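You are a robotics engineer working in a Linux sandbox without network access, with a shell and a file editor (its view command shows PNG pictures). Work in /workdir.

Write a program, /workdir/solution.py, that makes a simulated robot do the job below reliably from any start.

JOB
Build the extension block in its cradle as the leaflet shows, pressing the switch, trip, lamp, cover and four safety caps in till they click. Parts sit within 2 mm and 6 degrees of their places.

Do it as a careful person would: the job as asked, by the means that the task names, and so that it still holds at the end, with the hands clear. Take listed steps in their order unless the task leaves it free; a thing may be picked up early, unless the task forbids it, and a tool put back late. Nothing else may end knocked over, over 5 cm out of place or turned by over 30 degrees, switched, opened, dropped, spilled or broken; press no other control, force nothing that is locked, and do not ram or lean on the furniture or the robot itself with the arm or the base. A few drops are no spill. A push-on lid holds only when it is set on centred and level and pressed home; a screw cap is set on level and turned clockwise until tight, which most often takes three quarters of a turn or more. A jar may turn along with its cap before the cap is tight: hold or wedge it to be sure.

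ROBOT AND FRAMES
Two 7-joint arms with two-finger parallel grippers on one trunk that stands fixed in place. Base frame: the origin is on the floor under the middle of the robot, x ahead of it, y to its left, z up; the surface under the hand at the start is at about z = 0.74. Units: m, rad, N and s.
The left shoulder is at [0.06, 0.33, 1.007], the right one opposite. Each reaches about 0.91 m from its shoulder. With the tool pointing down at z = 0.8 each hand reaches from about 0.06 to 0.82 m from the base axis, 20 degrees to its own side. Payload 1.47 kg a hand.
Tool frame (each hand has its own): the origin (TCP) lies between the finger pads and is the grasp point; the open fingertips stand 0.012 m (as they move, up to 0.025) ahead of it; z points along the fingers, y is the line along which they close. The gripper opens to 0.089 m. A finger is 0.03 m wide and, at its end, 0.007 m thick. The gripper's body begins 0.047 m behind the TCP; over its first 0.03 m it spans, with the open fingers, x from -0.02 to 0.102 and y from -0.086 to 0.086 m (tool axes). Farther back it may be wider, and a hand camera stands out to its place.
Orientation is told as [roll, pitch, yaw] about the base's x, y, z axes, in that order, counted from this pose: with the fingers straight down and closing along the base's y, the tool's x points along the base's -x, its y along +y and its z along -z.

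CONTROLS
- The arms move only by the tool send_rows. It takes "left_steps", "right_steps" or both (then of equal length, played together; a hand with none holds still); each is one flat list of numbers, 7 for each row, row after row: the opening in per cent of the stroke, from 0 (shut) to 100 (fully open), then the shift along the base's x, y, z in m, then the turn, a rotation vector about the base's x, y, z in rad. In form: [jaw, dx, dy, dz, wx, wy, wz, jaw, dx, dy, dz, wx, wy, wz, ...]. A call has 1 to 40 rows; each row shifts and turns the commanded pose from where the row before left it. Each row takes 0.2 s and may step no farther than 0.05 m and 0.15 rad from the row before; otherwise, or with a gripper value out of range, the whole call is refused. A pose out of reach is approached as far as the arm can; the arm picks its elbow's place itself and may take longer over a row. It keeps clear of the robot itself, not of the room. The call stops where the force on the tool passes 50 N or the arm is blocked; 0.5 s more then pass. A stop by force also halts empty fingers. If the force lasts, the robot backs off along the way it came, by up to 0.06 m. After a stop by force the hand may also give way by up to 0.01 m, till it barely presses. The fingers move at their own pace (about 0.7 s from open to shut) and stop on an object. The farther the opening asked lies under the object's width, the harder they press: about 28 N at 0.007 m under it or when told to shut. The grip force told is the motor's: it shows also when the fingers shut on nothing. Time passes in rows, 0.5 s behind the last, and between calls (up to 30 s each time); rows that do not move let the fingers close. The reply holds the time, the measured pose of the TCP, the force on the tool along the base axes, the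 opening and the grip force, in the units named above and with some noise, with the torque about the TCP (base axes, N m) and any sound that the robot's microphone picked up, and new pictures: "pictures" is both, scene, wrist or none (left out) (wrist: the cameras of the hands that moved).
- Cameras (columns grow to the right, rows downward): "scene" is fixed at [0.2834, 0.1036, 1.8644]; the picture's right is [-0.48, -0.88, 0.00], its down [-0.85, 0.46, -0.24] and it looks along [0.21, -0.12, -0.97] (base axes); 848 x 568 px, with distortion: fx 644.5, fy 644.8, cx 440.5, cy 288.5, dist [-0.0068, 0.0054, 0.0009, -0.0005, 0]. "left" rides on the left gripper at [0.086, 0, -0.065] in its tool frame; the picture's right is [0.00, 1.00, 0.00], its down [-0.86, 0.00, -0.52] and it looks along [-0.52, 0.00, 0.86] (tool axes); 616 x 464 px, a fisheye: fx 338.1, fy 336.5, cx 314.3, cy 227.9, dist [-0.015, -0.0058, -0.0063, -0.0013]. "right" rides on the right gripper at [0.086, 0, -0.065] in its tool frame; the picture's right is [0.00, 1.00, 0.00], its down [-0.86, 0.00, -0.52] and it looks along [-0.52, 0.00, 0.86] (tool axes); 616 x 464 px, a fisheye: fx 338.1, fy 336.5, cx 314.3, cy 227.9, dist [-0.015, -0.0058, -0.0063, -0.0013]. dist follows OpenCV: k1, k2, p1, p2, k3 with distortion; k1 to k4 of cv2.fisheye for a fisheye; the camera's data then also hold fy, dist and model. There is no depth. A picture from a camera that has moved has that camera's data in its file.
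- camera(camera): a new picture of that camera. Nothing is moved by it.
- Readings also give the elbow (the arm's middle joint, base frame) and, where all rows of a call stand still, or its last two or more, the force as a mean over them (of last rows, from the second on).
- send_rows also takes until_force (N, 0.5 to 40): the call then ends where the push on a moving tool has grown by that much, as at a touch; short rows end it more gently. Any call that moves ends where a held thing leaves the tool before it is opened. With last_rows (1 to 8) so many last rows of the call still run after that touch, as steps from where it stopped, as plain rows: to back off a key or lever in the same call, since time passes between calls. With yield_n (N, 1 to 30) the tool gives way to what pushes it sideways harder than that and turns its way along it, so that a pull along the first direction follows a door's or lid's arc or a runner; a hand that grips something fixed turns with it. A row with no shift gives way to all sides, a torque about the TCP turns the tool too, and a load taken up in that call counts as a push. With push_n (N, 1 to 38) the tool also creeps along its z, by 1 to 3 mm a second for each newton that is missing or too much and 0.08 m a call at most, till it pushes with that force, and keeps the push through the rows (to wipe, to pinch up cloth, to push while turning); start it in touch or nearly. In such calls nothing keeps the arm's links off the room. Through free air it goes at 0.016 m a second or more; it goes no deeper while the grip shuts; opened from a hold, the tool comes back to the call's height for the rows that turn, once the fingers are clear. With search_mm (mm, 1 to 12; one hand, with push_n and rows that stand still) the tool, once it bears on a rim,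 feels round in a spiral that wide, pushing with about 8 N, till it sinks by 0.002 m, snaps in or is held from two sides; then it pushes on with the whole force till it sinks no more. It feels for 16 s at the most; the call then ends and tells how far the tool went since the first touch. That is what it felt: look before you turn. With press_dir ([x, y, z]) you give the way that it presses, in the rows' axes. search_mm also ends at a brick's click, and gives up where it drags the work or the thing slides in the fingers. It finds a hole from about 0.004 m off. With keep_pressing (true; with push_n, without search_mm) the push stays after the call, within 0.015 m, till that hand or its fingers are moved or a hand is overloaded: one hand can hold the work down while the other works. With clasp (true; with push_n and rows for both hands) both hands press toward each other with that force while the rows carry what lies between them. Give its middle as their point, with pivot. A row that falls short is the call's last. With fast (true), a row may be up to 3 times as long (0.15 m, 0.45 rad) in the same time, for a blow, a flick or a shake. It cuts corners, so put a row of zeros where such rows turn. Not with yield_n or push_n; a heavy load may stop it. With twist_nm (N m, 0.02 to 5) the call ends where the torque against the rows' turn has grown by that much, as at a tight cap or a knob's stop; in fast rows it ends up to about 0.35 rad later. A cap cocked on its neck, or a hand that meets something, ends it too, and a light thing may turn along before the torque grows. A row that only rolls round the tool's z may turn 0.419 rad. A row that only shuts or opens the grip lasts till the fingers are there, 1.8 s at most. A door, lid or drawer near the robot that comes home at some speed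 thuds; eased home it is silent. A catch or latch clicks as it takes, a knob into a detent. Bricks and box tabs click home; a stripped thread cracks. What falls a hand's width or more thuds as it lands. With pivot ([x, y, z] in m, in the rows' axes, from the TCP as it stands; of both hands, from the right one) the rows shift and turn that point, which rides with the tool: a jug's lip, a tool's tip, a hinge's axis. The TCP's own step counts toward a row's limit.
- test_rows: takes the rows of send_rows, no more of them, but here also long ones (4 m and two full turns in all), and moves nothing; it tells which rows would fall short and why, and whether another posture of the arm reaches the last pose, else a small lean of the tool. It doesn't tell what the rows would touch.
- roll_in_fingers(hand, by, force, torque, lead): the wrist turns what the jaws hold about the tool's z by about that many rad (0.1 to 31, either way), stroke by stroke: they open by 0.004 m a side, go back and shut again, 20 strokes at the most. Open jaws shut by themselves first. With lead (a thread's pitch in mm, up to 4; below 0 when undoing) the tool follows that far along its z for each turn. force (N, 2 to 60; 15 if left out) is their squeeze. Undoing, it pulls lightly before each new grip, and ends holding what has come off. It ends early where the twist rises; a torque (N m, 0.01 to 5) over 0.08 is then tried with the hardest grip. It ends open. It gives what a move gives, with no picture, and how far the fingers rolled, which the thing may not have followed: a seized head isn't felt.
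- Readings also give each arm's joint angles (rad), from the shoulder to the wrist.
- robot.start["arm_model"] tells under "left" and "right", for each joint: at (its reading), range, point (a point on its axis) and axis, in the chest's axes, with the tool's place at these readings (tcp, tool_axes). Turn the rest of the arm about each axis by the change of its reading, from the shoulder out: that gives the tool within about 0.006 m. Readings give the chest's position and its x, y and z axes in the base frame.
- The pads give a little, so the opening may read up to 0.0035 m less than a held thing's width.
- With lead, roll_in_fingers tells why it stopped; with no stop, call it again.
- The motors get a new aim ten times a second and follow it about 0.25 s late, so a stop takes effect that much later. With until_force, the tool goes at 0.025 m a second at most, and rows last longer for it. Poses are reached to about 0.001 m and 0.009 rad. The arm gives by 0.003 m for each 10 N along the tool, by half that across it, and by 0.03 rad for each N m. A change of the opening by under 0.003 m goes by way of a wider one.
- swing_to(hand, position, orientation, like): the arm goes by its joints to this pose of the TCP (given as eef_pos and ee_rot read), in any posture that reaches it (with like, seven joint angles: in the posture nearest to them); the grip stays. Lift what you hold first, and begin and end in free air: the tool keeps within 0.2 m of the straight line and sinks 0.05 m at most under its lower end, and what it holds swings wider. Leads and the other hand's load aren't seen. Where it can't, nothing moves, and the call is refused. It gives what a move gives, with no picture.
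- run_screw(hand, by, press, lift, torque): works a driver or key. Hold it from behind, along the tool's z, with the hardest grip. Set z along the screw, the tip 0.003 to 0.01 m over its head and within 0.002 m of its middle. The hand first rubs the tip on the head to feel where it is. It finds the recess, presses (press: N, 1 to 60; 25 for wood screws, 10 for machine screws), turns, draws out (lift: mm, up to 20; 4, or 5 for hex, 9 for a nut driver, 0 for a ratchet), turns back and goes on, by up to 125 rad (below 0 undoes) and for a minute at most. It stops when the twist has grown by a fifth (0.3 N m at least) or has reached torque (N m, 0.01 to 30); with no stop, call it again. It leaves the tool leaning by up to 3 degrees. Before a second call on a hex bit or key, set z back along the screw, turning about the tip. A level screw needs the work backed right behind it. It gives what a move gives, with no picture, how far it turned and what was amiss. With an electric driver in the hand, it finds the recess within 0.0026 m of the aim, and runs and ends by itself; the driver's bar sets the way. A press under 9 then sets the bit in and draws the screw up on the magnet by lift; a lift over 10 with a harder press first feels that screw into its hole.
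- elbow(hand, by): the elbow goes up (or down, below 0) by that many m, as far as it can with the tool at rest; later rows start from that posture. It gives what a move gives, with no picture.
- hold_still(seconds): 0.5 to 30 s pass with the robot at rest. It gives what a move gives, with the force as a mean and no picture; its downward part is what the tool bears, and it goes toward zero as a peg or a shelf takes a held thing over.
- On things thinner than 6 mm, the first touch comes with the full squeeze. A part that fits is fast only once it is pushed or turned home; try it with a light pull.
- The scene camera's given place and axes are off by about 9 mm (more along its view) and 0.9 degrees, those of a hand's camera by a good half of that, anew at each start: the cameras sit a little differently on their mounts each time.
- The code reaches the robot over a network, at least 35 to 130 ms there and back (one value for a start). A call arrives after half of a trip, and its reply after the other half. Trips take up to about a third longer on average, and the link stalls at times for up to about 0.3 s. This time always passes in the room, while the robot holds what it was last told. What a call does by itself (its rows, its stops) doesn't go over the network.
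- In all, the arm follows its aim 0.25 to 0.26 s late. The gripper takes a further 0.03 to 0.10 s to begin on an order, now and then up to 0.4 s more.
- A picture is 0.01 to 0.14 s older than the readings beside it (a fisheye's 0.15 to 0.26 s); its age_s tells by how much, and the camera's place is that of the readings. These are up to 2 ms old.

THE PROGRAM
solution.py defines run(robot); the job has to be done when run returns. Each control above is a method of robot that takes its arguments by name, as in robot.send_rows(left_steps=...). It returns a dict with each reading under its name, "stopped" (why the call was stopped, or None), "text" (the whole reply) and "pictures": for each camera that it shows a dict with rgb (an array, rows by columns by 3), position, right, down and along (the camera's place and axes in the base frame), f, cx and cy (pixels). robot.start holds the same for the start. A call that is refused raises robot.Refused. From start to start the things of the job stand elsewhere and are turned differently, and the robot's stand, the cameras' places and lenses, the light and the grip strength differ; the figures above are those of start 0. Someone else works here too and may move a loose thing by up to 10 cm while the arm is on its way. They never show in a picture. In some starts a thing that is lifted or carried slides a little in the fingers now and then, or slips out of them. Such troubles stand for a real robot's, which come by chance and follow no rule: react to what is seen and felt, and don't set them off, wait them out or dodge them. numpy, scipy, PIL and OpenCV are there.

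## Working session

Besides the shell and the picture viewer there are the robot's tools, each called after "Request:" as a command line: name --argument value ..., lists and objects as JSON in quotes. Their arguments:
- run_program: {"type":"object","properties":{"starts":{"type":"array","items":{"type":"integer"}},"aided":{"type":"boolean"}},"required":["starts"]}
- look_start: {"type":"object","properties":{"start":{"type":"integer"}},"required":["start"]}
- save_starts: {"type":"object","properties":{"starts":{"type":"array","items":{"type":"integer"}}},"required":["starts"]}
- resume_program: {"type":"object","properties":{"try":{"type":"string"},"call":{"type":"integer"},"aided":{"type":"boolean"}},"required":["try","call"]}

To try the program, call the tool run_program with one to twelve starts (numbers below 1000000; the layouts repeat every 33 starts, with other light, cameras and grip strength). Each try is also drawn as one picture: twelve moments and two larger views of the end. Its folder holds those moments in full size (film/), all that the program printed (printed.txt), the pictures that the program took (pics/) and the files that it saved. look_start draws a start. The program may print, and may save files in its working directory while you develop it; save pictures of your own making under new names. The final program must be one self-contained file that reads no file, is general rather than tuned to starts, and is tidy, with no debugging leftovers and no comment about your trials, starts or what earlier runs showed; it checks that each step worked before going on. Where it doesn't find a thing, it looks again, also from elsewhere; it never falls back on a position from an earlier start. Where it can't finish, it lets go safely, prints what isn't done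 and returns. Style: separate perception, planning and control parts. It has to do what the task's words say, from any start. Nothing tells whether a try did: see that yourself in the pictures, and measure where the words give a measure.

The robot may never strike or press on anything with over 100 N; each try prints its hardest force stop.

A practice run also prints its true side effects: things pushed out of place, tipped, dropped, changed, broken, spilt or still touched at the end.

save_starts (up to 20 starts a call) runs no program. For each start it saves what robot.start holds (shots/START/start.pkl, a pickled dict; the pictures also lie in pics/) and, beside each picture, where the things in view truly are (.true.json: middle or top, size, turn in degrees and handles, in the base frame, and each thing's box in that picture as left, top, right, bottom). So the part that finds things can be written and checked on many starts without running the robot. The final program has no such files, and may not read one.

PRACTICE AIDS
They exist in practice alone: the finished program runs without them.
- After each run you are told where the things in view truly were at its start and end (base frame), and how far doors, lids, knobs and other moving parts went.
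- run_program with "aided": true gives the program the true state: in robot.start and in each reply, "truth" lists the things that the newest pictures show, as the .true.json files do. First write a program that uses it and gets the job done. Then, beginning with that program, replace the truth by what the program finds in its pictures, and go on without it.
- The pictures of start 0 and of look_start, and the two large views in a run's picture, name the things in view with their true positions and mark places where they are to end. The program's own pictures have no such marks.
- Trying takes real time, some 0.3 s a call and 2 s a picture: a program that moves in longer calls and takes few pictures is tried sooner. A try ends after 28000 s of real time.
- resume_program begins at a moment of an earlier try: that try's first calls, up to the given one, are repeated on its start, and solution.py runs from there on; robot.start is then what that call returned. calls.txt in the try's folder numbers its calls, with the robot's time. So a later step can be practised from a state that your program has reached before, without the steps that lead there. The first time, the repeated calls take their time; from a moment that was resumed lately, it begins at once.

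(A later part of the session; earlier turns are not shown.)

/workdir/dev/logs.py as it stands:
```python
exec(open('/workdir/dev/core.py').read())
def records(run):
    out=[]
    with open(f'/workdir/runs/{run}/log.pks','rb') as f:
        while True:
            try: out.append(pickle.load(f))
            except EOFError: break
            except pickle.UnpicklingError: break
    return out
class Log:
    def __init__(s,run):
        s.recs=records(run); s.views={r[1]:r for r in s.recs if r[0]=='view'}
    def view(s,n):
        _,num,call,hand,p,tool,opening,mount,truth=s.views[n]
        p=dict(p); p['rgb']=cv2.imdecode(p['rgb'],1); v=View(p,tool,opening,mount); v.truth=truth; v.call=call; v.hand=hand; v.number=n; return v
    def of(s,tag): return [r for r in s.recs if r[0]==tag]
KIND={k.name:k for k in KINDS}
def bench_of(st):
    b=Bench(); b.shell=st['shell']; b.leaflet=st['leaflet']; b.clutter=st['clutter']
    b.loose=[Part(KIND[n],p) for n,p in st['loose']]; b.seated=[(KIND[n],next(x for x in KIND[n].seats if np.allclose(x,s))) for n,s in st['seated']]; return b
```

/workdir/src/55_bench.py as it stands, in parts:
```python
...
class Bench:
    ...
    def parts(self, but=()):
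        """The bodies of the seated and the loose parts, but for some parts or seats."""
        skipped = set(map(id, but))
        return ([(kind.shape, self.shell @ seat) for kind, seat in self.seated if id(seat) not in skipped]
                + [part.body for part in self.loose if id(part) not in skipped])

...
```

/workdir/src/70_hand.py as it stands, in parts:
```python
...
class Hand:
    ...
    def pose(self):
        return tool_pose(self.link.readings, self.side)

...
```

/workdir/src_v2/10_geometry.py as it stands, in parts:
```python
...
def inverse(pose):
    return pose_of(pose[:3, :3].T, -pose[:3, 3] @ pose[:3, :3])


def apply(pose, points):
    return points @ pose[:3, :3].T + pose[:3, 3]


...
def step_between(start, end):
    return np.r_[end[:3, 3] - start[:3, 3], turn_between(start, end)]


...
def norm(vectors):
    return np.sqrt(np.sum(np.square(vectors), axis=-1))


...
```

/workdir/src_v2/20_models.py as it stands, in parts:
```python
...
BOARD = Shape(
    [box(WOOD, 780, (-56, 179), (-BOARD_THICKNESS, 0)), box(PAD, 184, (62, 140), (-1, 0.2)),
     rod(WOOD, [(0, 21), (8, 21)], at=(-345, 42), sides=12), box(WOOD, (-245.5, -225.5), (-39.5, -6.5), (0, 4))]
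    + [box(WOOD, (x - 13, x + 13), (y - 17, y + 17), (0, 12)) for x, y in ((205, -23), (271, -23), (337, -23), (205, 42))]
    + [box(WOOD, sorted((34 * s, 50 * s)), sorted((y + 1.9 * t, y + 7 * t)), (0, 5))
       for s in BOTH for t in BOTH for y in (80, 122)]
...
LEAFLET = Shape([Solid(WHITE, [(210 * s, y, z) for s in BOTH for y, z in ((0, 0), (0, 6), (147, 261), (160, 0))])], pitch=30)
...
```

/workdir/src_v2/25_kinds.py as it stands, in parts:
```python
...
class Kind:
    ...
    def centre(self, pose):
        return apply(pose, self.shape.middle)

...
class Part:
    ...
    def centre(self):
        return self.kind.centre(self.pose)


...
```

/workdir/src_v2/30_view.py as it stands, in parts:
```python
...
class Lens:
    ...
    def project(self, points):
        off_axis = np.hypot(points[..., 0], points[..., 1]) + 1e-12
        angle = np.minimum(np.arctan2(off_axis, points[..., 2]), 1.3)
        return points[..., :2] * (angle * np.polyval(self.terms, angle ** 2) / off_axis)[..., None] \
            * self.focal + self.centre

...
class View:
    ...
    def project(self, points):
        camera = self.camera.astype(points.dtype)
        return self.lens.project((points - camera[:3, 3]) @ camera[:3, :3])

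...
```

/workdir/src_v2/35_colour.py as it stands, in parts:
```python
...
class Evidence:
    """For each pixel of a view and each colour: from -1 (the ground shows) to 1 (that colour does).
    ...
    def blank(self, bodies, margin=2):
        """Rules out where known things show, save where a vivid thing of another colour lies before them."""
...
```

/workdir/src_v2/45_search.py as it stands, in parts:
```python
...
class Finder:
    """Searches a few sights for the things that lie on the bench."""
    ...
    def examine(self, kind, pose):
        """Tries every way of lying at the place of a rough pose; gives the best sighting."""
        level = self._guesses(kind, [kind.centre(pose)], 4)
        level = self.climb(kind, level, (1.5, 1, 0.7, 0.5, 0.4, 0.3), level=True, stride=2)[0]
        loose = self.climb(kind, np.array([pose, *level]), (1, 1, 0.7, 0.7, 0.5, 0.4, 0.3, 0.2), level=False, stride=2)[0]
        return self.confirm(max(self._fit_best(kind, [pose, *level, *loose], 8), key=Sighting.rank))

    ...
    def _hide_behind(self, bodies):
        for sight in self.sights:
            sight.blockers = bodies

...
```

View /workdir/v/r3.png

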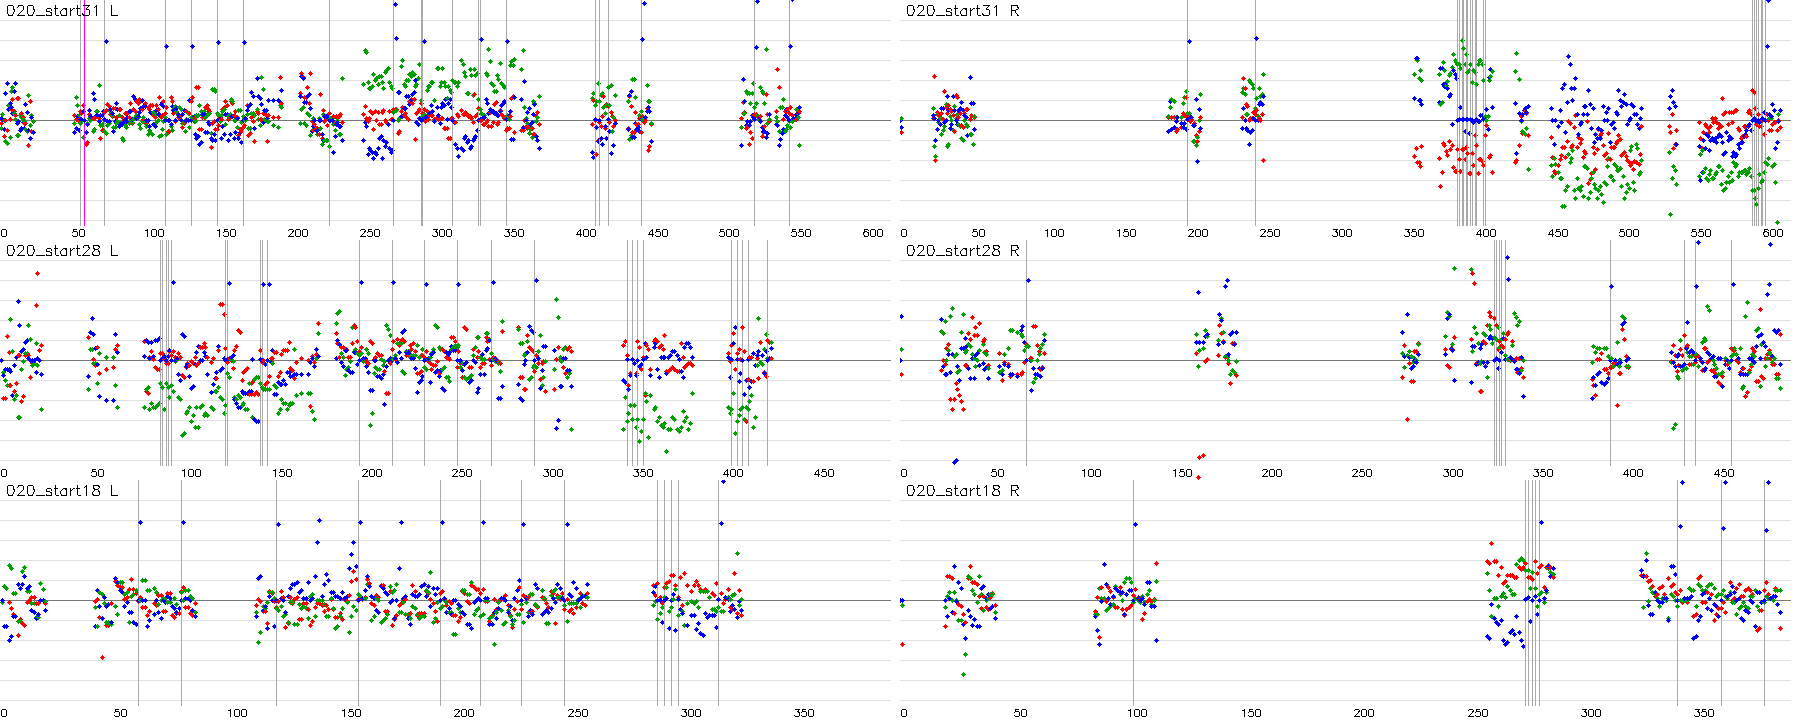

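```bash
cd /workdir && cat > dev/r4.py <<'E'
exec(open('/workdir/dev/logs.py').read())
np.set_printoptions(precision=1, suppress=True, linewidth=200)
for run in sys.argv[1:]:
    L=Log(run); C=L.of('call')
    ses=[list(g) for h,g in itertools.groupby(C,key=lambda r:r[2])]
    off=lambda r: step_between(r[3],r[4])[:3]*1000
    for i,s in enumerate(ses):
        if i<2 or len(s)<5: continue
        prev,other=ses[i-2],ses[i-1]
        print(run,'LR'[s[0][2]],s[0][1],'n',len(s),'before',np.median([off(r) for r in prev[-14:]],axis=0),'parked',off(prev[-1]),'after',np.median([off(r) for r in s[:14]],axis=0),'other stops',sum(bool(r[10]) for r in other),'calls',len(other))
E
python dev/r4.py 020_start31 020_start28 020_start18 020_start22
```

```text
020_start31 R 23 n 39 before [-0.3  0.  -0.2] parked [-0.6  0.1 -0.4] after [ 0.3 -0.2 -0. ] other stops 0 calls 33
020_start31 L 52 n 159 before [-0.2 -0.  -0.4] parked [-0.1 -0.1 -0.6] after [ 0.1 -0.   0. ] other stops 0 calls 39
020_start31 R 196 n 16 before [-0.5  0.1 -0.1] parked [-0.5  0.1  0.1] after [-0.1  0.1 -0.2] other stops 0 calls 4
020_start31 L 209 n 37 before [1.5 0.7 0.9] parked [0.8 0.6 1.5] after [1.1 0.  1. ] other stops 1 calls 16
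020_start31 R 238 n 17 before [-0.1  0.1 -0.1] parked [ 0.1  1.3 -0.4] after [ 0.2  1.3 -0. ] other stops 1 calls 37
020_start31 L 253 n 119 before [ 0.1 -0.4 -0.2] parked [-0.1  2.1 -1. ] after [ 0.2  1.9 -1.5] other stops 1 calls 17
020_start31 R 358 n 8 before [0.2 1.3 0. ] parked [-2.   2.3  1.2] after [-2.1  2.5  1. ] other stops 7 calls 119
020_start31 L 363 n 18 before [0.1 2.1 0.3] parked [-0.6  3.   1.1] after [-0.4  0.4  0.3] other stops 0 calls 8
020_start31 R 375 n 41 before [-2.1  2.5  1. ] parked [-1.3  2.   0.8] after [-1.7  2.3  1.7] other stops 0 calls 18
020_start31 L 412 n 22 before [-0.3  0.  -0.1] parked [-0.2  1.2 -1.4] after [-0.3  0.9 -0.7] other stops 12 calls 41
020_start31 R 428 n 12 before [-1.8  2.2  0.1] parked [-2.6  2.4  0.6] after [-0.7 -0.4  0.4] other stops 3 calls 22
020_start31 L 437 n 18 before [-0.1  0.7 -0.6] parked [-0.   1.2 -0.2] after [-0.1  0.2 -0.1] other stops 0 calls 12
020_start31 R 453 n 74 before [-0.7 -0.4  0.4] parked [-0.8 -2.5  0.7] after [-1.6 -2.9  0.5] other stops 1 calls 18
020_start31 L 516 n 22 before [-0.2  0.3  0.1] parked [-0.2 -0.2 -1.1] after [0.1 0.8 0.1] other stops 0 calls 74
020_start31 R 535 n 8 before [-2.1 -2.6  0.1] parked [-0.3 -2.   0.6] after [-0.6 -2.7  0.8] other stops 1 calls 22
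020_start31 L 540 n 18 before [ 0.1  0.8 -0.2] parked [-0.1  0.   0.3] after [ 0.4 -0.1  0. ] other stops 0 calls 8
020_start31 R 556 n 70 before [-0.6 -2.7  0.8] parked [-0.5 -3.2 -1.2] after [-0.3 -2.6 -1.2] other stops 1 calls 18
020_start28 R 23 n 35 before [-0.4  0.3  1.1] parked [-0.7  0.5  2.2] after [-0.8  0.9 -0.5] other stops 0 calls 33
020_start28 L 49 n 7 before [ 0.2  0.3 -0. ] parked [ 0.7 -2.5 -0.7] after [ 0.5 -0.2  0.6] other stops 0 calls 35
020_start28 R 65 n 18 before [-0.7  1.5 -0.7] parked [-0.7  1.5 -0.7] after [ 0.4  0.3 -0.4] other stops 0 calls 4
020_start28 L 80 n 92 before [ 0.5 -1.3  0.8] parked [ 0.7 -2.4  0.4] after [-0.1 -2.2  0.2] other stops 1 calls 18
020_start28 L 171 n 8 before [ 0.1 -1.7 -0.7] parked [ 0.1 -1.7 -0.7] after [ 0.1 -1.7 -0. ] other stops 0 calls 3
020_start28 R 176 n 12 before [-0.1  1.2  1.2] parked [0.  1.2 1.3] after [0.5 0.1 1.3] other stops 0 calls 8
020_start28 L 186 n 107 before [ 0.1 -1.7 -0. ] parked [1.8 1.3 0.2] after [0.6 0.4 0.2] other stops 0 calls 12
020_start28 R 278 n 12 before [0.5 0.1 1.3] parked [-0.8 -0.1  1.4] after [0.1 0.  0. ] other stops 5 calls 107
020_start28 L 287 n 17 before [-0.  0. -0.] parked [ 1.4  1.9 -1.3] after [-0.2  0.3 -0. ] other stops 0 calls 12
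020_start28 R 302 n 8 before [0.1 0.  0. ] parked [0.8 0.8 0.3] after [0.5 1.7 0.5] other stops 1 calls 17
020_start28 L 307 n 14 before [-0.1 -0.3  0.5] parked [-1.6 -0.1  0.7] after [ 0.   0.  -0.9] other stops 0 calls 8
020_start28 R 316 n 34 before [0.5 1.7 0.5] parked [ 1.1  4.6 -1. ] after [1.  1.3 0.2] other stops 0 calls 14
020_start28 L 345 n 50 before [ 0.   0.  -0.9] parked [ 0.4 -3.5 -1.3] after [-0.1 -3.  -0.3] other stops 5 calls 34
020_start28 R 383 n 22 before [ 0.1  1.  -0. ] parked [-0.9 -0.  -1.8] after [-0.4  0.3 -0.8] other stops 4 calls 50
020_start28 L 403 n 30 before [-0.3 -3.   0.4] parked [-0.3 -1.7  0.1] after [ 0.4 -2.6 -0.4] other stops 1 calls 22
020_start28 R 427 n 69 before [-0.4 -0.  -0. ] parked [-0.4 -0.3  0.1] after [ 0.2 -0.5  0.2] other stops 5 calls 30
020_start18 R 20 n 33 before [-1.1 -0.1 -0. ] parked [-2.2 -0.3 -0. ] after [-0.3 -0.2 -0.1] other stops 0 calls 29
020_start18 L 42 n 48 before [ 0.   0.2 -0.3] parked [-0.2 -0.1 -0.5] after [-0.  -0.4 -0.1] other stops 0 calls 33
020_start18 R 86 n 33 before [ 0.2  0.2 -0.3] parked [-0.3 -0.6 -0.9] after [ 0.1 -0.3  0.1] other stops 2 calls 48
020_start18 L 113 n 170 before [-0.5  0.  -0.2] parked [-0.2 -0.6 -0.8] after [-0.1 -0.4 -0. ] other stops 1 calls 33
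020_start18 R 259 n 35 before [ 0. -0. -0.] parked [ 1.8  0.9 -2. ] after [ 1.7  0.1 -1.2] other stops 6 calls 170
020_start18 L 288 n 48 before [-0.3 -0.2  0.2] parked [0.3 0.1 0.8] after [ 0.8 -0.2 -0. ] other stops 5 calls 35
020_start18 R 327 n 72 before [1.6 0.9 0.2] parked [1.1 1.3 1.6] after [ 0.7  0.1 -0. ] other stops 5 calls 48
020_start22 R 23 n 39 before [-0.6  0.1 -0.2] parked [-1.2  0.2 -0.3] after [ 0.2 -0.1 -0.3] other stops 0 calls 33
020_start22 L 50 n 23 before [ 0.3 -0.2  0.3] parked [ 0.5 -0.4  0.2] after [ 0.1  0.  -0. ] other stops 0 calls 39
020_start22 R 70 n 17 before [-0.   0.   0.2] parked [-0.3 -1.   1.2] after [ 0.5 -0.2  1.3] other stops 1 calls 23
020_start22 L 85 n 23 before [ 0.3  0.3 -0.2] parked [-1.2  0.5 -0.4] after [-0.  -0.  -0.3] other stops 0 calls 17
020_start22 R 107 n 12 before [ 0.6 -0.2  1.3] parked [-0.1 -0.6  0.5] after [ 0.3 -0.2 -0.2] other stops 1 calls 23
020_start22 L 116 n 118 before [-0.  -0.3 -0.2] parked [ 1.4 -1.2 -0.5] after [-0.   0.2  0. ] other stops 0 calls 12
020_start22 R 229 n 12 before [-0.2 -0.1 -0.7] parked [-0.2 -0.1 -0.7] after [-0.6 -0.3 -0.4] other stops 0 calls 4
020_start22 L 239 n 54 before [-0.4  0.3 -0.2] parked [-0.2  0.7 -0.1] after [-0.5  0.3  0.3] other stops 1 calls 12
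020_start22 R 283 n 57 before [-0.6 -0.3 -0.4] parked [ 0.2  0.1 -0.6] after [-0.4 -0.6 -0.7] other stops 1 calls 54
020_start22 L 330 n 18 before [ 0.   0.3 -0.3] parked [-0.5 -0.9 -0.3] after [-0.  -0.6  0.1] other stops 2 calls 57
020_start22 R 346 n 50 before [-0.2 -0.3 -0.3] parked [-0.4  0.6 -0.1] after [-1.1 -0.1 -0.3] other stops 1 calls 18
```

```bash
cd /workdir && cp -r src src_v3 && cat src/35_colour.py && grep -v "block \[\|heard\|seat \[" runs/020_start0/trace.txt | cut -c1-140 | sed -n 18,36p; echo; grep -v "block \[\|heard\|seat \[" runs/020_start14/trace.txt | cut -c1-140 | sed -n 3,42p; cat dev/x_post.py | head -30
```

```text
# ======================================================================================
# Perception: what each pixel's colour speaks for
# ======================================================================================

# Each colour lit, shaded and with a sheen: means and spreads of 100 log of red/green, blue/green and brightness.
PALETTE = {
    MAT: [(-19, -11, 461, 3, 3, 20), (-17, -11, 425, 4, 4, 25)],
    WOOD: [(13, -23, 468, 3, 4, 19), (15, -25, 420, 8, 6, 26)],
    PAD: [(0, -1, 420, 3, 3, 16)],
    BLUE: [(-31, 32, 442, 6, 4, 31), (-34, 33, 411, 10, 7, 29)],
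    BLACK: [(4, -5, 405, 5, 6, 18), (3, -7, 376, 6, 5, 23)],
    SLATE: [(-2, 1, 472, 3, 2, 15), (0, -2, 406, 5, 5, 37)],
    GREY: [(-2, 1, 499, 2, 2, 20), (0, -2, 454, 5, 4, 29)],
    WHITE: [(1, -4, 535, 2, 3, 17), (3, -7, 478, 5, 5, 29)],
    ORANGE: [(53, -62, 471, 5, 11, 20), (56, -73, 445, 6, 10, 22), (36, -24, 495, 7, 12, 22)],
    BRASS: [(19, -49, 490, 5, 9, 18), (21, -53, 433, 7, 15, 27)],
    YELLOW: [(22, -97, 470, 5, 28, 23), (24, -91, 434, 6, 29, 30)],
    RED: [(86, -10, 457, 15, 4, 18), (81, -12, 415, 18, 4, 23), (48, -3, 470, 12, 4, 28)],
    GREEN: [(-74, -47, 470, 11, 5, 18), (-56, -45, 407, 23, 7, 30)],
    HOLE: [(-2, 1, 428, 4, 3, 37), (5, -8, 361, 7, 8, 36)],
}


def balanced_colours(view):
    """Planes of each pixel's hues and brightness, less the cast that the mat and the board show."""
    colours = view.smooth @ (np.array([[3, 0, 1], [-3, -3, 1], [0, 3, 1]], np.float32) * 100 / 3)
    means, spreads = np.split(np.array([PALETTE[MAT][0], PALETTE[WOOD][0]], np.float32), 2, axis=1)
    misses, cast = colours[::6, ::6].reshape(-1, 1, 3) - means, np.zeros(3, np.float32)
    for width in (3, 2, 1.5):
        weights = np.exp(-0.5 * norm((misses - cast) / spreads / width) ** 2)[..., None] / spreads ** 2 + 1e-12
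        cast = np.sum(weights * misses, axis=(0, 1)) / weights.sum(axis=(0, 1))
    return cv2.split(colours - cast)


def colour_density(planes, colour):
    """How common each pixel's look is for a colour; 1 is as common as for a thing of any colour."""
    density = 0
    for look in PALETTE[colour]:
        squared = sum(np.square(plane - mean) / (5 * spread ** 2) for plane, mean, spread in zip(planes, look, look[3:]))
        density += 33000 / math.prod(look[3:]) / np.square(np.square(1 + squared))
    return density


class Evidence:
    """For each pixel of a view and each colour: from -1 (the ground shows) to 1 (that colour does).

    It is 0 where the view is blocked by the hand or by a thing that is known already."""

    def __init__(self, view, shell=None):
        self.view, self.blockers = view, []
        coarse = np.mgrid[:view.lens.size[0]:2, :view.lens.size[1]:2].T + 0.5
        self.rays = view.rays(coarse).astype(np.float32)
        colours = balanced_colours(view)
        ground = colour_density(colours, MAT) + colour_density(colours, WOOD)
        if shell is not None:
            level = apply(inverse(shell), view.on_level(self.rays, shell[2, 3]))
            ground += colour_density(colours, PAD) * self._grown(BOARD_PAD.covers(level), 3)
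            ground += colour_density(colours, BLUE) * self._grown(self._outline(SHELL_BULK, shell), 5)
        self.maps = np.zeros((NOT_GROUND + 1, *ground.shape), np.int8)
        self.maps[MAT] = 100 * (ground - 1) / (ground + 1)
        self.maps[NOT_GROUND] = -self.maps[MAT]
        for colour in range(BLUE, NOT_GROUND):
            density = colour_density(colours, colour)
            self.maps[colour] = 100 * (density - ground - 0.5) / (density + ground + 1)
        self.open = self._grown(view.lens.covers(coarse), 0)
        self.maps *= self.open
        self.blank(jaws(view.tool, view.opening), 3)

    def _outline(self, shape, pose):
        return self.view.hidden(self.view.eye + self.rays.reshape(-1, 3), [(shape, pose)]).reshape(self.rays.shape[:2])

    def _grown(self, coarse, margin):
        fine = cv2.resize(coarse.astype(np.uint8), self.view.lens.size.tolist(), interpolation=cv2.INTER_NEAREST)
        return cv2.dilate(fine, np.ones((2 * margin + 1, 2 * margin + 1), np.uint8)) > 0

    def blank(self, bodies, margin=2):
        """Rules out where known things show, save where a vivid thing of another colour lies before them."""
        vivid = self.maps[VIVID].max(axis=0).astype(np.int16)
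        for shape, pose in bodies:
            foreign = (vivid > 60) & (vivid - self.maps[shape.colours].max(axis=0) > 80)
            foreign = cv2.dilate(cv2.erode(foreign.astype(np.uint8), np.ones((3, 3))), np.ones((9, 9))) > 0
            self.open &= foreign | ~self._grown(self._outline(shape, pose), margin)
        self.maps *= self.open

    def at(self, points, colours):
        """The evidence at the places where points are seen, and whether those are open to view."""
        column, row = np.moveaxis(np.clip(self.view.project(points) + 0.5, 0, self.view.lens.size - 1).astype(int), -1, 0)
        return self.maps[colours, row, column] / np.float32(100), self.open[row, column]

    def likeness(self, shape):
        """A map from 0 to 1 of the colours of a shape."""
        return self.maps[shape.colours].max(axis=0) / np.float32(200) + np.float32(0.5)


  64   187 == contact rail [38.   9.5] cpu 101
  66   196   unwind right [ 3.1 -1.2 -2.2  0.9 -0.8  1.4 -2.4]
  68   203    !! swing_to None []
  68   203   unwound right [ 0.1 -0.1 -0.   2.2 -0.   1.   0.1]
  74   223   seen [24, 25] [725.8 -108.5 742.7] err[-0.2 -0.5 -0.3] tilt 80/80 f0.87 r0.84 s0.65
  74   223   plan 18.8 R t10 cz tip[-20, 1, 7] HANDOVER -> L t0 cy tip[20, 0, 10] SEAT
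  77   237   recheck [ 0.1 -0.  -0. ] err[-0.1 -0.6 -0.3] tilt 80/80
  82   245   SETBACK the fingers did not get hold of the contact rail
  82   245 == contact rail [38.   9.5] cpu 114
  88   262   seen [27, 28] [721.0 -107.0 742.8] err[ 0.   0.  -0.2] tilt 80/80 f0.71 r0.82 s0.62
  88   262   plan 18.9 R t10 cz tip[-60, 1, 7] HANDOVER -> L t0 cy tip[20, 0, 9] SEAT
  91   282   recheck [-0. -0.  0.] err[ 0.  -0.  -0.2] tilt 80/80
  94   288    !! send_rows stopped in row 1 (right hand): the held thing left the tool; the commanded pose is now the measured one ["right j
  96   291   SETBACK the fingers did not get hold of the contact rail
  96   291 == contact rail [38.   9.5] cpu 127
 102   304   seen [30, 31] [714.7 -105.7 742.8] err[ 0.7  0.3 -0.2] tilt 80/80 f0.62 r0.73 s0.65
 102   304   plan None
 102   304   plan None
 102   304   SETBACK no way was found to take up the contact rail and put it in

  22    59    !! swing_to None []
  22    59   unwound left [ 0.2 -0.1 -0.1  2.2 -0.   1.   0.1]
  24    66   unwind right [ 2.1 -0.6 -2.   1.8 -0.3  1.5 -2.5]
  26    72    !! swing_to None []
  26    72   unwound right [ 0.2 -0.1 -0.1  2.2 -0.   1.   0.1]
  44   112 cal right [572.9 -24.7 749.3] from [572.8 -24.8 749.1]
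  44   112 survey 16 missing [] shell [572.8 -24.8 749.2] clutter 7831 cpu 90
  44   112 == contact rail [38.  -9.5] cpu 90
  49   158   seen [19, 20] [440.9 58.3 747.0] err[-0.1  0.3  0. ] tilt 0/0 f0.43 r0.83 s0.81
  49   158   plan 3.8 L t0 cy tip[20, 0, 9] -> L t0 cy tip[20, 0, 9] SEAT
  52   174   recheck [ 0.  0. -0.] err[-0.1  0.3 -0. ] tilt 0/0
  54   178   seized w5.5/6.0 miss [0.2 0.  0.5]
  56   181    !! send_rows stopped in row 3 (left hand): the held thing left the tool; the commanded pose is now the measured one ["left joi
  56   181   SETBACK the contact rail slipped out of the fingers
  56   181 == contact rail [38.  -9.5] cpu 99
  65   202   audit []
  69   217   seen [26, 27] [768.7 2.2 748.3] err[-0.3  0.2  0.3] tilt 80/94 f0.68 r0.59 s0.47
  69   217   plan 18.1 R t41 cz tip[-63, 7, 6] HANDOVER -> L t0 cy tip[-20, 0, 9] SEAT
  71   232   recheck [0.7 0.  0.9] err[0.4 0.2 1.2] tilt 81/94
  73   236   seized w12.2/11.2 miss [0.9 1.4 1.9]
  74   238    !! send_rows stopped in row 3 (right hand): the held thing left the tool; the commanded pose is now the measured one ["right j
  74   238   SETBACK the contact rail slipped out of the fingers
  74   238 == contact rail [38.  -9.5] cpu 115
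  74   238   search contact rail
  79   249   found contact rail [array([760.5,   4.4, 742.7])]
  83   263   seen [31, 32] None
  83   263   SETBACK the contact rail is not where it was
  83   263 == contact rail [38.  -9.5] cpu 122
  83   263   search contact rail
  99   333   found contact rail [array([760.3,   4.2, 742.8])]
 103   349   seen [39, 40] None
 103   349   SETBACK the contact rail is not where it was
 103   349 == contact rail [38.  -9.5] cpu 138
 103   349   search contact rail
 119   421   found contact rail [array([760.1,   4.3, 742.8])]
 124   442   seen [47, 48] None
 124   442   SETBACK the contact rail is not where it was
 124   442 == contact rail [38.  -9.5] cpu 156
 124   442   search contact rail
 129   460   found contact rail [array([760.2,   4. , 742.8])]


def run(robot):
    import pickle
    np.set_printoptions(precision=2, suppress=True, linewidth=200)
    st = pickle.load(open('/workdir/shots/10/start.pkl', 'rb'))
    arm = Arm(st, 'left')
    r = robot.start
    J = lambda r: np.array(r['left_joint angles'])
    print('joints', J(r), 'elbow', r['left_elbow'], 'mine', arm.posture(tool_pose(r, 'left')), 'right', r['right_eef_pos'])
    here = tool_pose(r, 'left')
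    up = shifted(here, 0.1 * Z)
    def rows(start, poses):
        out = []
        for p in poses:
            out += [0, *step_between(start, p).tolist()]; start = p
        return out
    for name, poses in (('up', line(here, up, 0.04)),
                        ('turn+', [up] + [pose_of(turn(Z * 0.5 * k) @ here[:3, :3], up[:3, 3]) for k in range(1, 12)]),
                        ('turn-', [up] + [pose_of(turn(-Z * 0.5 * k) @ here[:3, :3], up[:3, 3]) for k in range(1, 12)])):
        try:
            t = robot.test_rows(left_steps=rows(here, poses))
            print(name, {k: str(v)[:900] for k, v in t.items()})
        except robot.Refused as e:
            print(name, 'refused', e)
    r = robot.send_rows(left_steps=rows(here, line(here, up, 0.04)))
    print(J(r), r['text'][:1500])
    for like in (True, False):
        goal = pose_of(Rotation.from_euler('xyz', (0, 0.26, 2.62)).as_matrix() @ TOOL_DOWN, (0.42, 0.25, 0.98))
        try:
```

```bash
cd /workdir && cat > dev/r5.py <<'E'
exec(open('/workdir/dev/logs.py').read())
import glob
np.set_printoptions(precision=1, suppress=True, linewidth=200)
for d in sorted(glob.glob('runs/020_*')+glob.glob('runs/017_*')):
    run=d.split('/')[1]; L=Log(run); s=L.of('survey')[0][1]
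    rel=inverse(s['shell'])@s['leaflet']
    print(run,'shell',s['shell'][:2,3]*1000,'leaflet',rel[:2,3]*1000,'yaw %.1f'%np.degrees(np.arctan2(rel[1,0],rel[0,0])),'| rails',[((apply(inverse(s['shell']),KIND[n].centre(p))*1000).round().tolist(),round(np.degrees(np.arccos(p[2,2]))),round(np.degrees(np.arctan2(*(inverse(s['shell'])@p)[1::-1,0])))%180) for n,p in s['loose'] if 'rail' in n])
E
python dev/r5.py; for s in 020_start17 020_start31 020_start28 017_start7; do echo $s; awk '/== contact/{p=1} /== terminal/{p=0} p' runs/$s/trace.txt | grep "plan\|SETB\|seized\|seen" | cut -c1-130 | uniq -f2 | head -32; done; awk '$2>280 && $2<320' runs/020_start0/calls.txt | tr '\n' ';'; awk '$2>200 && $2<266' runs/020_start14/calls.txt | tr '\n' ';'
```

```text
017_start0 shell [522.9 -74.9] leaflet [ 48.6 243.2] yaw -1.6 | rails [([34.0, 202.0, -6.0], 80, 169), ([-116.0, -121.0, 3.0], 4, 91)]
017_start1 shell [573.  -74.7] leaflet [  0.5 237.1] yaw 3.6 | rails [([-277.0, 136.0, 7.0], 0, 66), ([113.0, 186.0, -3.0], 0, 179)]
017_start10 shell [ 523.  -124.9] leaflet [ 10.6 245.9] yaw 0.0 | rails [([0.0, 80.0, 7.0], 0, 0), ([0.0, 122.0, 7.0], 0, 0)]
017_start21 shell [523.  -74.8] leaflet [112.8 226.8] yaw 0.9 | rails [([-67.0, 163.0, 7.0], 0, 18), ([0.0, 80.0, 7.0], 0, 0)]
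017_start30 shell [522.9  25.2] leaflet [ 19.4 243. ] yaw 2.8 | rails [([-97.0, 133.0, 7.0], 0, 69), ([-11.0, -132.0, -2.0], 0, 143)]
017_start4 shell [523.  25.] leaflet [  1.2 246.1] yaw -0.0 | rails [([-0.0, -133.0, -2.0], 0, 6), ([87.0, 66.0, 7.0], 0, 178)]
017_start7 shell [522.9  25. ] leaflet [-138.5  252.4] yaw -0.5 | rails [([-217.0, 199.0, -2.0], 80, 169), ([266.0, 63.0, 7.0], 0, 78)]
017_start9 shell [572.9  25.3] leaflet [-134.7  233.8] yaw -3.5 | rails [([-270.0, -54.0, 7.0], 0, 2), ([-0.0, 80.0, 7.0], 0, 0)]
020_start0 shell [523.  -74.8] leaflet [ 48.4 242.9] yaw -1.6 | rails [([34.0, 202.0, -7.0], 80, 169), ([-116.0, -120.0, 3.0], 4, 91)]
020_start14 shell [572.8 -24.8] leaflet [ 34.2 237.3] yaw 2.1 | rails [([-26.0, 196.0, -2.0], 80, 165), ([-83.0, -132.0, -2.0], 0, 161)]
020_start17 shell [522.9  25. ] leaflet [ -4.3 247.2] yaw -0.2 | rails [([-70.0, -75.0, -6.0], 80, 172), ([27.0, 220.0, -2.0], 0, 178)]
020_start18 shell [522.9 -24.7] leaflet [ 71.9 246.4] yaw 2.3 | rails [([0.0, 80.0, 7.0], 0, 0), ([-283.0, 319.0, -2.0], 0, 25)]
020_start22 shell [572.9 -24.8] leaflet [-23.8 245.5] yaw 1.2 | rails [([-47.0, 162.0, 5.0], 0, 165), ([-53.0, -97.0, 3.0], 4, 141)]
020_start23 shell [573.  -24.6] leaflet [138.1 230.3] yaw -0.6 | rails [([0.0, 122.0, 7.0], 0, 0), ([-170.0, -25.0, 7.0], 0, 92)]
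020_start28 shell [522.9  25. ] leaflet [-57.4 248. ] yaw -0.4 | rails [([-0.0, 122.0, 7.0], 0, 0), ([-3.0, 206.0, -3.0], 80, 14)]
020_start31 shell [522.9  25.3] leaflet [-103.1  244. ] yaw 2.3 | rails [([-21.0, 196.0, -7.0], 80, 175), ([-0.0, 122.0, 7.0], 0, 0)]
020_start17
  53   175   seen [19, 20] [449.4 94.3 743.3] err[0.4 0.3 0.3] tilt 80/80 f0.83 r0.94 s0.64
  53   175   plan 15.3 L t0 cz tip[60, -2, 7] HANDOVER -> R t0 cy tip[-20, 0, 9] SEAT
  58   200   seized w15.1/14.0 miss [ 0.6 -0.4 -0.5]
  59   203   SETBACK the contact rail slipped out of the fingers
  63   215   seen [22, 23] [742.5 -1.5 746.9] err[ 0.5 -0.5 -0.1] tilt 0/0 f0.52 r0.83 s0.74
  63   215   plan None
  63   215   SETBACK no way was found to take up the contact rail and put it in
  67   253   seen [24, 25] [742.6 -1.5 746.9] err[ 0.6 -0.5 -0.1] tilt 0/0 f0.52 r0.83 s0.72
  67   253   plan None
  67   253   SETBACK no way was found to take up the contact rail and put it in
  72   294   seen [26, 27] [742.4 -1.3 747.0] err[ 0.4 -0.3 -0. ] tilt 0/0 f0.54 r0.78 s0.73
  72   294   plan None
  72   294   SETBACK no way was found to take up the contact rail and put it in
  78   337   seen [28, 29] [742.5 -1.4 747.0] err[ 0.5 -0.4  0. ] tilt 0/0 f0.53 r0.86 s0.80
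  78   337   plan None
  78   337   SETBACK no way was found to take up the contact rail and put it in
  84   381   seen [30, 31] [742.2 -1.7 747.0] err[ 0.2 -0.7 -0. ] tilt 0/0 f0.60 r0.89 s0.75
  84   381   plan 17.9 R t15 cy tip[43, 0, 14] -> R t15 cy tip[43, 0, 14] SEAT
  90   412   seized w5.5/6.0 miss [-0.   0.1 -0. ]
 124   516   seen [41, 42] [448.0 89.4 742.8] err[-0.   0.4 -0.2] tilt 80/80 f0.79 r0.89 s0.57
 124   516   plan 15.3 L t0 cz tip[-60, 2, 7] HANDOVER -> R t0 cy tip[20, 0, 9] SEAT
 129   540   seized w15.4/14.0 miss [ 0.3 -0.3 -0.5]
 137   559   seized w5.9/6.0 miss [0.6 0.1 0.2]
020_start31
  50   158   seen [19, 20] [721.2 46.8 742.7] err[ 0.2 -0.2 -0.3] tilt 80/80 f0.88 r0.81 s0.53
  50   158   plan 20.3 L t0 cz tip[60, -2, 7] HANDOVER -> R t0 cy tip[-20, 0, 9] SEAT
  57   190   seized w15.4/14.0 miss [-0.   0.3 -0.5]
  59   200   SETBACK the contact rail slipped out of the fingers
  63   214   seen [22, 23] [644.7 25.2 756.3] err[-0.3  0.2  0.3] tilt 0/0 f0.61 r0.79 s0.72
  63   214   plan 3.8 L t0 cy tip[20, 0, 9] -> L t0 cy tip[20, 0, 9] SEAT
  68   233   seized w5.7/6.0 miss [-0.4 -0.2  0.2]
  90   287   seen [31, 32] [578.8 15.9 754.3] err[-0.2 -0.1 -1.7] tilt 80/36 f0.38 r0.51 s0.49
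  90   287   plan 12.8 L t1 cz tip[-20, 2, 7] HANDOVER -> R t0 cy tip[20, 0, 10] SEAT
  92   304   SETBACK the contact rail does not lie as it seemed to
  96   318   seen [34, 35] [578.8 15.8 754.9] err[-0.2 -0.2 -1.1] tilt 80/36 f0.38 r0.54 s0.50
  96   318   plan 12.8 L t1 cz tip[-20, 2, 7] HANDOVER -> R t0 cy tip[20, 0, 10] SEAT
 102   340   SETBACK the fingers did not get hold of the contact rail
 106   349   seen [37, 38] [578.8 15.5 756.4] err[-0.2 -0.5  0.4] tilt 0/0 f0.50 r0.71 s0.76
 106   349   plan 3.8 L t0 cy tip[20, 0, 9] -> L t0 cy tip[20, 0, 9] SEAT
 110   365   seized w5.4/6.0 miss [-0.1 -0.5  0.3]
020_start28
  47   149   seen [19, 20] [727.9 28.1 747.1] err[-0.1  0.1  1.1] tilt 80/90 f0.81 r0.83 s0.67
  47   149   plan 13.5 L t27 cz tip[12, 1, 7] HANDOVER -> R t0 cy tip[-20, 0, 10] SEAT
  53   179   seized w15.1/14.0 miss [-0.4 -0.3  0.5]
  62   203   seized w5.6/6.0 miss [ 0.4 -0.2 -1.7]
  79   241   seen [26, 27] [644.9 24.9 756.1] err[-0.1 -0.1  0.1] tilt 0/0 f0.64 r0.79 s0.74
  79   241   plan 3.8 L t0 cy tip[20, 0, 9] -> L t0 cy tip[20, 0, 9] SEAT
  84   263   seized w5.8/6.0 miss [ 2.2 -0.4  0.9]
017_start7
  48   142   seen [19, 20] [722.8 241.3 747.7] err[ 0.8 -0.7  0.7] tilt 80/90 f0.89 r0.82 s0.61
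  48   142   plan 14.8 L t11 cz tip[-31, -1, 7] HANDOVER -> R t0 cy tip[60, 0, 9] SEAT
  53   162   seized w14.9/14.0 miss [-0.5 -0.2 -0.3]
  63   186   seized w5.7/6.0 miss [-0.6  0.2  1. ]
  82   228   seen [26, 27] [585.9 -241.1 756.3] err[-0.1 -0.1  0.3] tilt 0/0 f0.88 r0.86 s0.79
  82   228   plan 3.8 R t0 cy tip[20, 0, 9] -> R t0 cy tip[20, 0, 9] SEAT
  86   241   seized w5.9/6.0 miss [0.5 0.4 0.3]
128 280.8 s send_rows;129 281.9 s send_rows;130 285.4 s send_rows;131 286.9 s send_rows;132 288.1 s send_rows;133 289.1 s send_rows;134 290.6 s send_rows;135 291.2 s test_rows;136 292.2 s send_rows;137 297.3 s send_rows;138 298.3 s send_rows;139 298.8 s test_rows;140 299.9 s send_rows;141 303.3 s send_rows;142 304.5 s send_rows;98 201.5 s send_rows;99 202.5 s send_rows;100 205.0 s test_rows;101 210.4 s send_rows;102 211.4 s send_rows;103 211.8 s test_rows;104 216.1 s send_rows;105 217.1 s send_rows;106 226.5 s test_rows;107 230.6 s send_rows;108 231.6 s send_rows;109 235.2 s send_rows;110 236.3 s send_rows;111 236.8 s test_rows;112 237.8 s send_rows;113 238.4 s test_rows;114 239.4 s send_rows;115 241.8 s send_rows;116 242.8 s send_rows;117 243.3 s test_rows;118 247.6 s send_rows;119 248.6 s send_rows;120 252.1 s test_rows;121 256.4 s send_rows;122 257.4 s send_rows;123 257.9 s test_rows;124 262.1 s send_rows;125 263.1 s send_rows;126 265.9 s test_rows;
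```

```bash
cd /workdir && cat > dev/a9.py <<'E'
exec(open('/workdir/dev/logs.py').read())
np.set_printoptions(precision=1, suppress=True, linewidth=200)
run=sys.argv[1]; L=Log(run); ims=[]
for first in sys.argv[2:]:
    rec=[r for r in L.of('identify') if r[1][0]==int(first)][0]
    b=bench_of(rec[5]); kind=KIND[rec[2]]; part=min((p for p in b.loose if p.kind is kind),key=lambda p:norm(p.centre-kind.centre(rec[3])))
    views=[L.view(n) for n in rec[1]]; f=Finder([Evidence(v,b.shell) for v in views],b.shell); f.blank([(LEAFLET,b.leaflet)]); f.blank(b.parts(but=[part]))
    if len(sys.argv)>3: pass
    s=f.examine(kind,rec[3]); print(first,s.centre*1000,'tilt %.0f'%np.degrees(np.arccos(s.pose[2,2])),'f%.2f r%.2f s%.2f seen %d trust %.2f'%(s.fill,s.rim,s.sharp,s.seen,s.trust),[ (t['centre'],t['tilt']) for t in views[0].truth if 'rail' in t['name']])
    f._hide_behind([(BOARD,b.shell)])
    s=f.examine(kind,rec[3]); print('  with board',s.centre*1000,'tilt %.0f'%np.degrees(np.arccos(s.pose[2,2])),'f%.2f r%.2f s%.2f seen %d trust %.2f'%(s.fill,s.rim,s.sharp,s.seen,s.trust))
    row=[]
    for v in views:
        im=cv2.resize(v.rgb[:,:,::-1],None,fx=1.3,fy=1.3)
        for p in v.project(apply(s.pose,kind.shape.corners)): cv2.circle(im,tuple((p*1.3).astype(int)),1,(0,0,255),-1)
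        row.append(im[::-1,::-1])
    ims.append(np.hstack(row))
cv2.imwrite('v/a9.png',np.vstack(ims[:2]))
E
python dev/a9.py 020_start14 31 39 47; cat src/30_view.py | sed -n 60,186p
```

```text
31 [760.7   4.5 742.7] tilt 80 f0.14 r0.64 s0.48 seen 12889 trust 0.96 [([0.439, 0.047, 0.747], 0), ([0.76, 0.004, 0.743], 80)]
  with board [760.7   4.5 742.7] tilt 80 f0.14 r0.84 s0.63 seen 12889 trust 0.96
39 [760.8   4.7 742.7] tilt 80 f0.14 r0.62 s0.45 seen 12897 trust 0.90 [([0.439, 0.047, 0.747], 0), ([0.76, 0.004, 0.743], 80)]
  with board [760.7   4.5 743. ] tilt 80 f0.15 r0.85 s0.68 seen 12848 trust 0.99
47 [760.4   4.5 742.8] tilt 80 f0.00 r0.49 s0.37 seen 11646 trust 0.02 [([0.439, 0.047, 0.747], 0), ([0.76, 0.004, 0.743], 80)]
  with board [760.4   4.5 742.8] tilt 80 f0.01 r0.91 s0.72 seen 11645 trust 0.09
        camera = self.camera.astype(points.dtype)
        return self.lens.project((points - camera[:3, 3]) @ camera[:3, :3])

    def rays(self, pixels):
        return self.lens.rays(pixels) @ self.camera[:3, :3].T

    def on_level(self, rays, height):
        """Where rays meet a level plane."""
        return self.eye + rays * ((height - self.eye[2]) / np.minimum(rays[..., 2:], -1e-3))

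    def fingers(self):
        return [(FINGER, self.tool @ pose) for pose in finger_poses(self.opening)]

    def hidden(self, points, blockers):
        """Which points lie behind one of the (shape, pose) blockers."""
        hidden = np.zeros(len(points), bool)
        sights = unit(points - self.eye)
        for shape, pose in blockers:
            towards = apply(pose, shape.middle) - self.eye
            near = np.flatnonzero((sights @ towards) ** 2 > towards @ towards - shape.size @ shape.size / 4)
            if len(near):
                back = inverse(pose)
                hidden[near] |= shape.crosses(apply(back, self.eye), apply(back, points[near]))
        return hidden


class Edges:
    """The edges of a posed shape that one view shows, and how far the picture's edges lie off."""

    def __init__(self, view, shape, pose, blockers=(), outline_only=False):
        self.view, self.shape = view, shape
        eye = apply(inverse(pose), view.eye)
        sights = unit(eye - shape.edge_points)
        facing = np.einsum("nkj,nj->nk", shape.edge_normals, sights) > 0
        rim = facing[:, 0] != facing[:, 1]
        keep = rim if outline_only else np.where(shape.edge_smooth, rim, facing.any(axis=1))
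        keep = keep & (norm(np.cross(sights, shape.edge_tangents)) > 0.3)
        keep &= view.lens.covers(view.project(apply(pose, shape.edge_points)))
        index = np.flatnonzero(keep)
        if outline_only:
            aside = unit(np.cross(sights[index], shape.edge_tangents[index]))
            aside *= np.sign(np.sum(aside * shape.edge_normals[index].sum(axis=1), axis=1))[:, None]
            index = index[~shape.crosses(eye, shape.edge_points[index] + 0.6 * MM * aside, until=9.0)]
        else:
            index = index[~shape.crosses(eye, shape.edge_points[index] + 0.1 * MM * shape.edge_outward[index])]
        self.index = index[~view.hidden(apply(pose, shape.edge_points[index]), blockers)]

    def keep(self, wanted):
        self.index = self.index[wanted]

    def locate(self, pose):
        """Places the edges in the picture. `rates` tells pixels outward per metre of shift."""
        shape, index, view = self.shape, self.index, self.view
        self.points = apply(pose, shape.edge_points[index])
        pixels = view.project(self.points + 1e-4 * np.vstack([np.zeros(3), np.eye(3)])[:, None])
        self.pixels = pixels[0]
        slopes = (pixels[1:] - pixels[0]) / 1e-4
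        self.along = unit(np.einsum("jnk,nj->nk", slopes, shape.edge_tangents[index] @ pose[:3, :3].T))
        across = self.along[:, ::-1] * (1, -1)
        rates = np.einsum("jnk,nk->nj", slopes, across)
        outward = shape.edge_normals[index].sum(axis=1) @ pose[:3, :3].T
        signs = np.where(np.sum(rates * outward, axis=1) < 0, -1.0, 1.0)[:, None]
        self.across, self.rates = across * signs, rates * signs

    def _profiles(self, image, offsets):
        lines = self.pixels[:, None] + offsets[:, None] * self.across[:, None]
        sides = np.array([-1.2, 0, 1.2])[:, None, None, None] * self.along[:, None]
        return sample(image, lines + sides).mean(axis=0)

    def match_outline(self, likeness, reach):
        """Finds where a map of the shape's colours falls off, within `reach` pixels."""
        band = 4
        offsets = np.arange(-reach - band, reach + band + 1.0)
        sums = np.cumsum(self._profiles(likeness, offsets), axis=1)
        inside = (sums[:, band:-band] - sums[:, :-2 * band]) / band
        outside = (sums[:, 2 * band:] - sums[:, band:-band]) / band
        places = offsets[band:-band] + 0.5
        self._choose(np.maximum(inside - outside, 0), places, reach)
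        self.weights = np.clip((self.strengths - 0.15) / 0.4, 0, 1)

    def match_contrast(self, reach):
        """Finds the nearest clear change of colour, within `reach` pixels."""
        offsets = np.arange(-reach - 1, reach + 1.01, 0.5)
        profiles = self._profiles(self.view.smooth, offsets)
        self._choose(norm(profiles[:, 2:] - profiles[:, :-2]), offsets[1:-1], 0.8 * reach)
        self.weights = np.clip((self.strengths - 0.015) / 0.06, 0, 1)

    def _choose(self, response, places, spread):
        middle = response[:, 1:-1]
        peaks = (middle >= response[:, :-2]) & (middle > response[:, 2:])
        best = np.argmax(peaks * np.sqrt(middle) * np.exp(-0.5 * (places[1:-1] / spread) ** 2), axis=1)
        rows = np.arange(len(best))
        before, peak, after = (response[rows, best + k] for k in range(3))
        bend = np.minimum(before - 2 * peak + after, -1e-9)
        self.misses = places[best + 1] + (places[1] - places[0]) * np.clip(0.5 * (before - after) / bend, -1, 1)
        self.strengths = peak * peaks[rows, best]

    def found(self, tolerance):
        """For each edge point, from 0 to 1: how surely the picture shows it in place."""
        return self.weights * np.exp(-(self.misses / tolerance) ** 2)

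    def slopes(self, centre):
        """Change of each edge's place per shift of the shape and turn about the centre."""
        return np.hstack([self.rates, np.cross(self.points - centre, self.rates)])


def robust_solve(slopes, misses, weights, scale, stiffness, pull=0.0):
    """Least squares that ignores outliers, with a spring of that stiffness towards `pull`."""
    step = np.zeros(slopes.shape[1])
    spring = stiffness @ (step + pull)
    for width in (3 * scale, 1.5 * scale, scale, scale):
        share = weights / (1 + ((misses - slopes @ step) / width) ** 2) ** 2 / scale ** 2
        step = np.linalg.solve(slopes.T @ (slopes * share[:, None]) + stiffness, slopes.T @ (share * misses) + spring)
    return step


def turned_spring(stiffness, frame):
    """A spring that is given in the axes of a frame."""
    axes = np.kron(np.eye(2), frame[:3, :3])
    return axes @ stiffness @ axes.T


def stiffness_of(shift, angle):
    """Spring for a pose that is known to about that shift and angle (numbers or triples)."""
    return np.diag(1 / np.r_[np.broadcast_to(shift, 3), np.broadcast_to(angle, 3)] ** 2)
```

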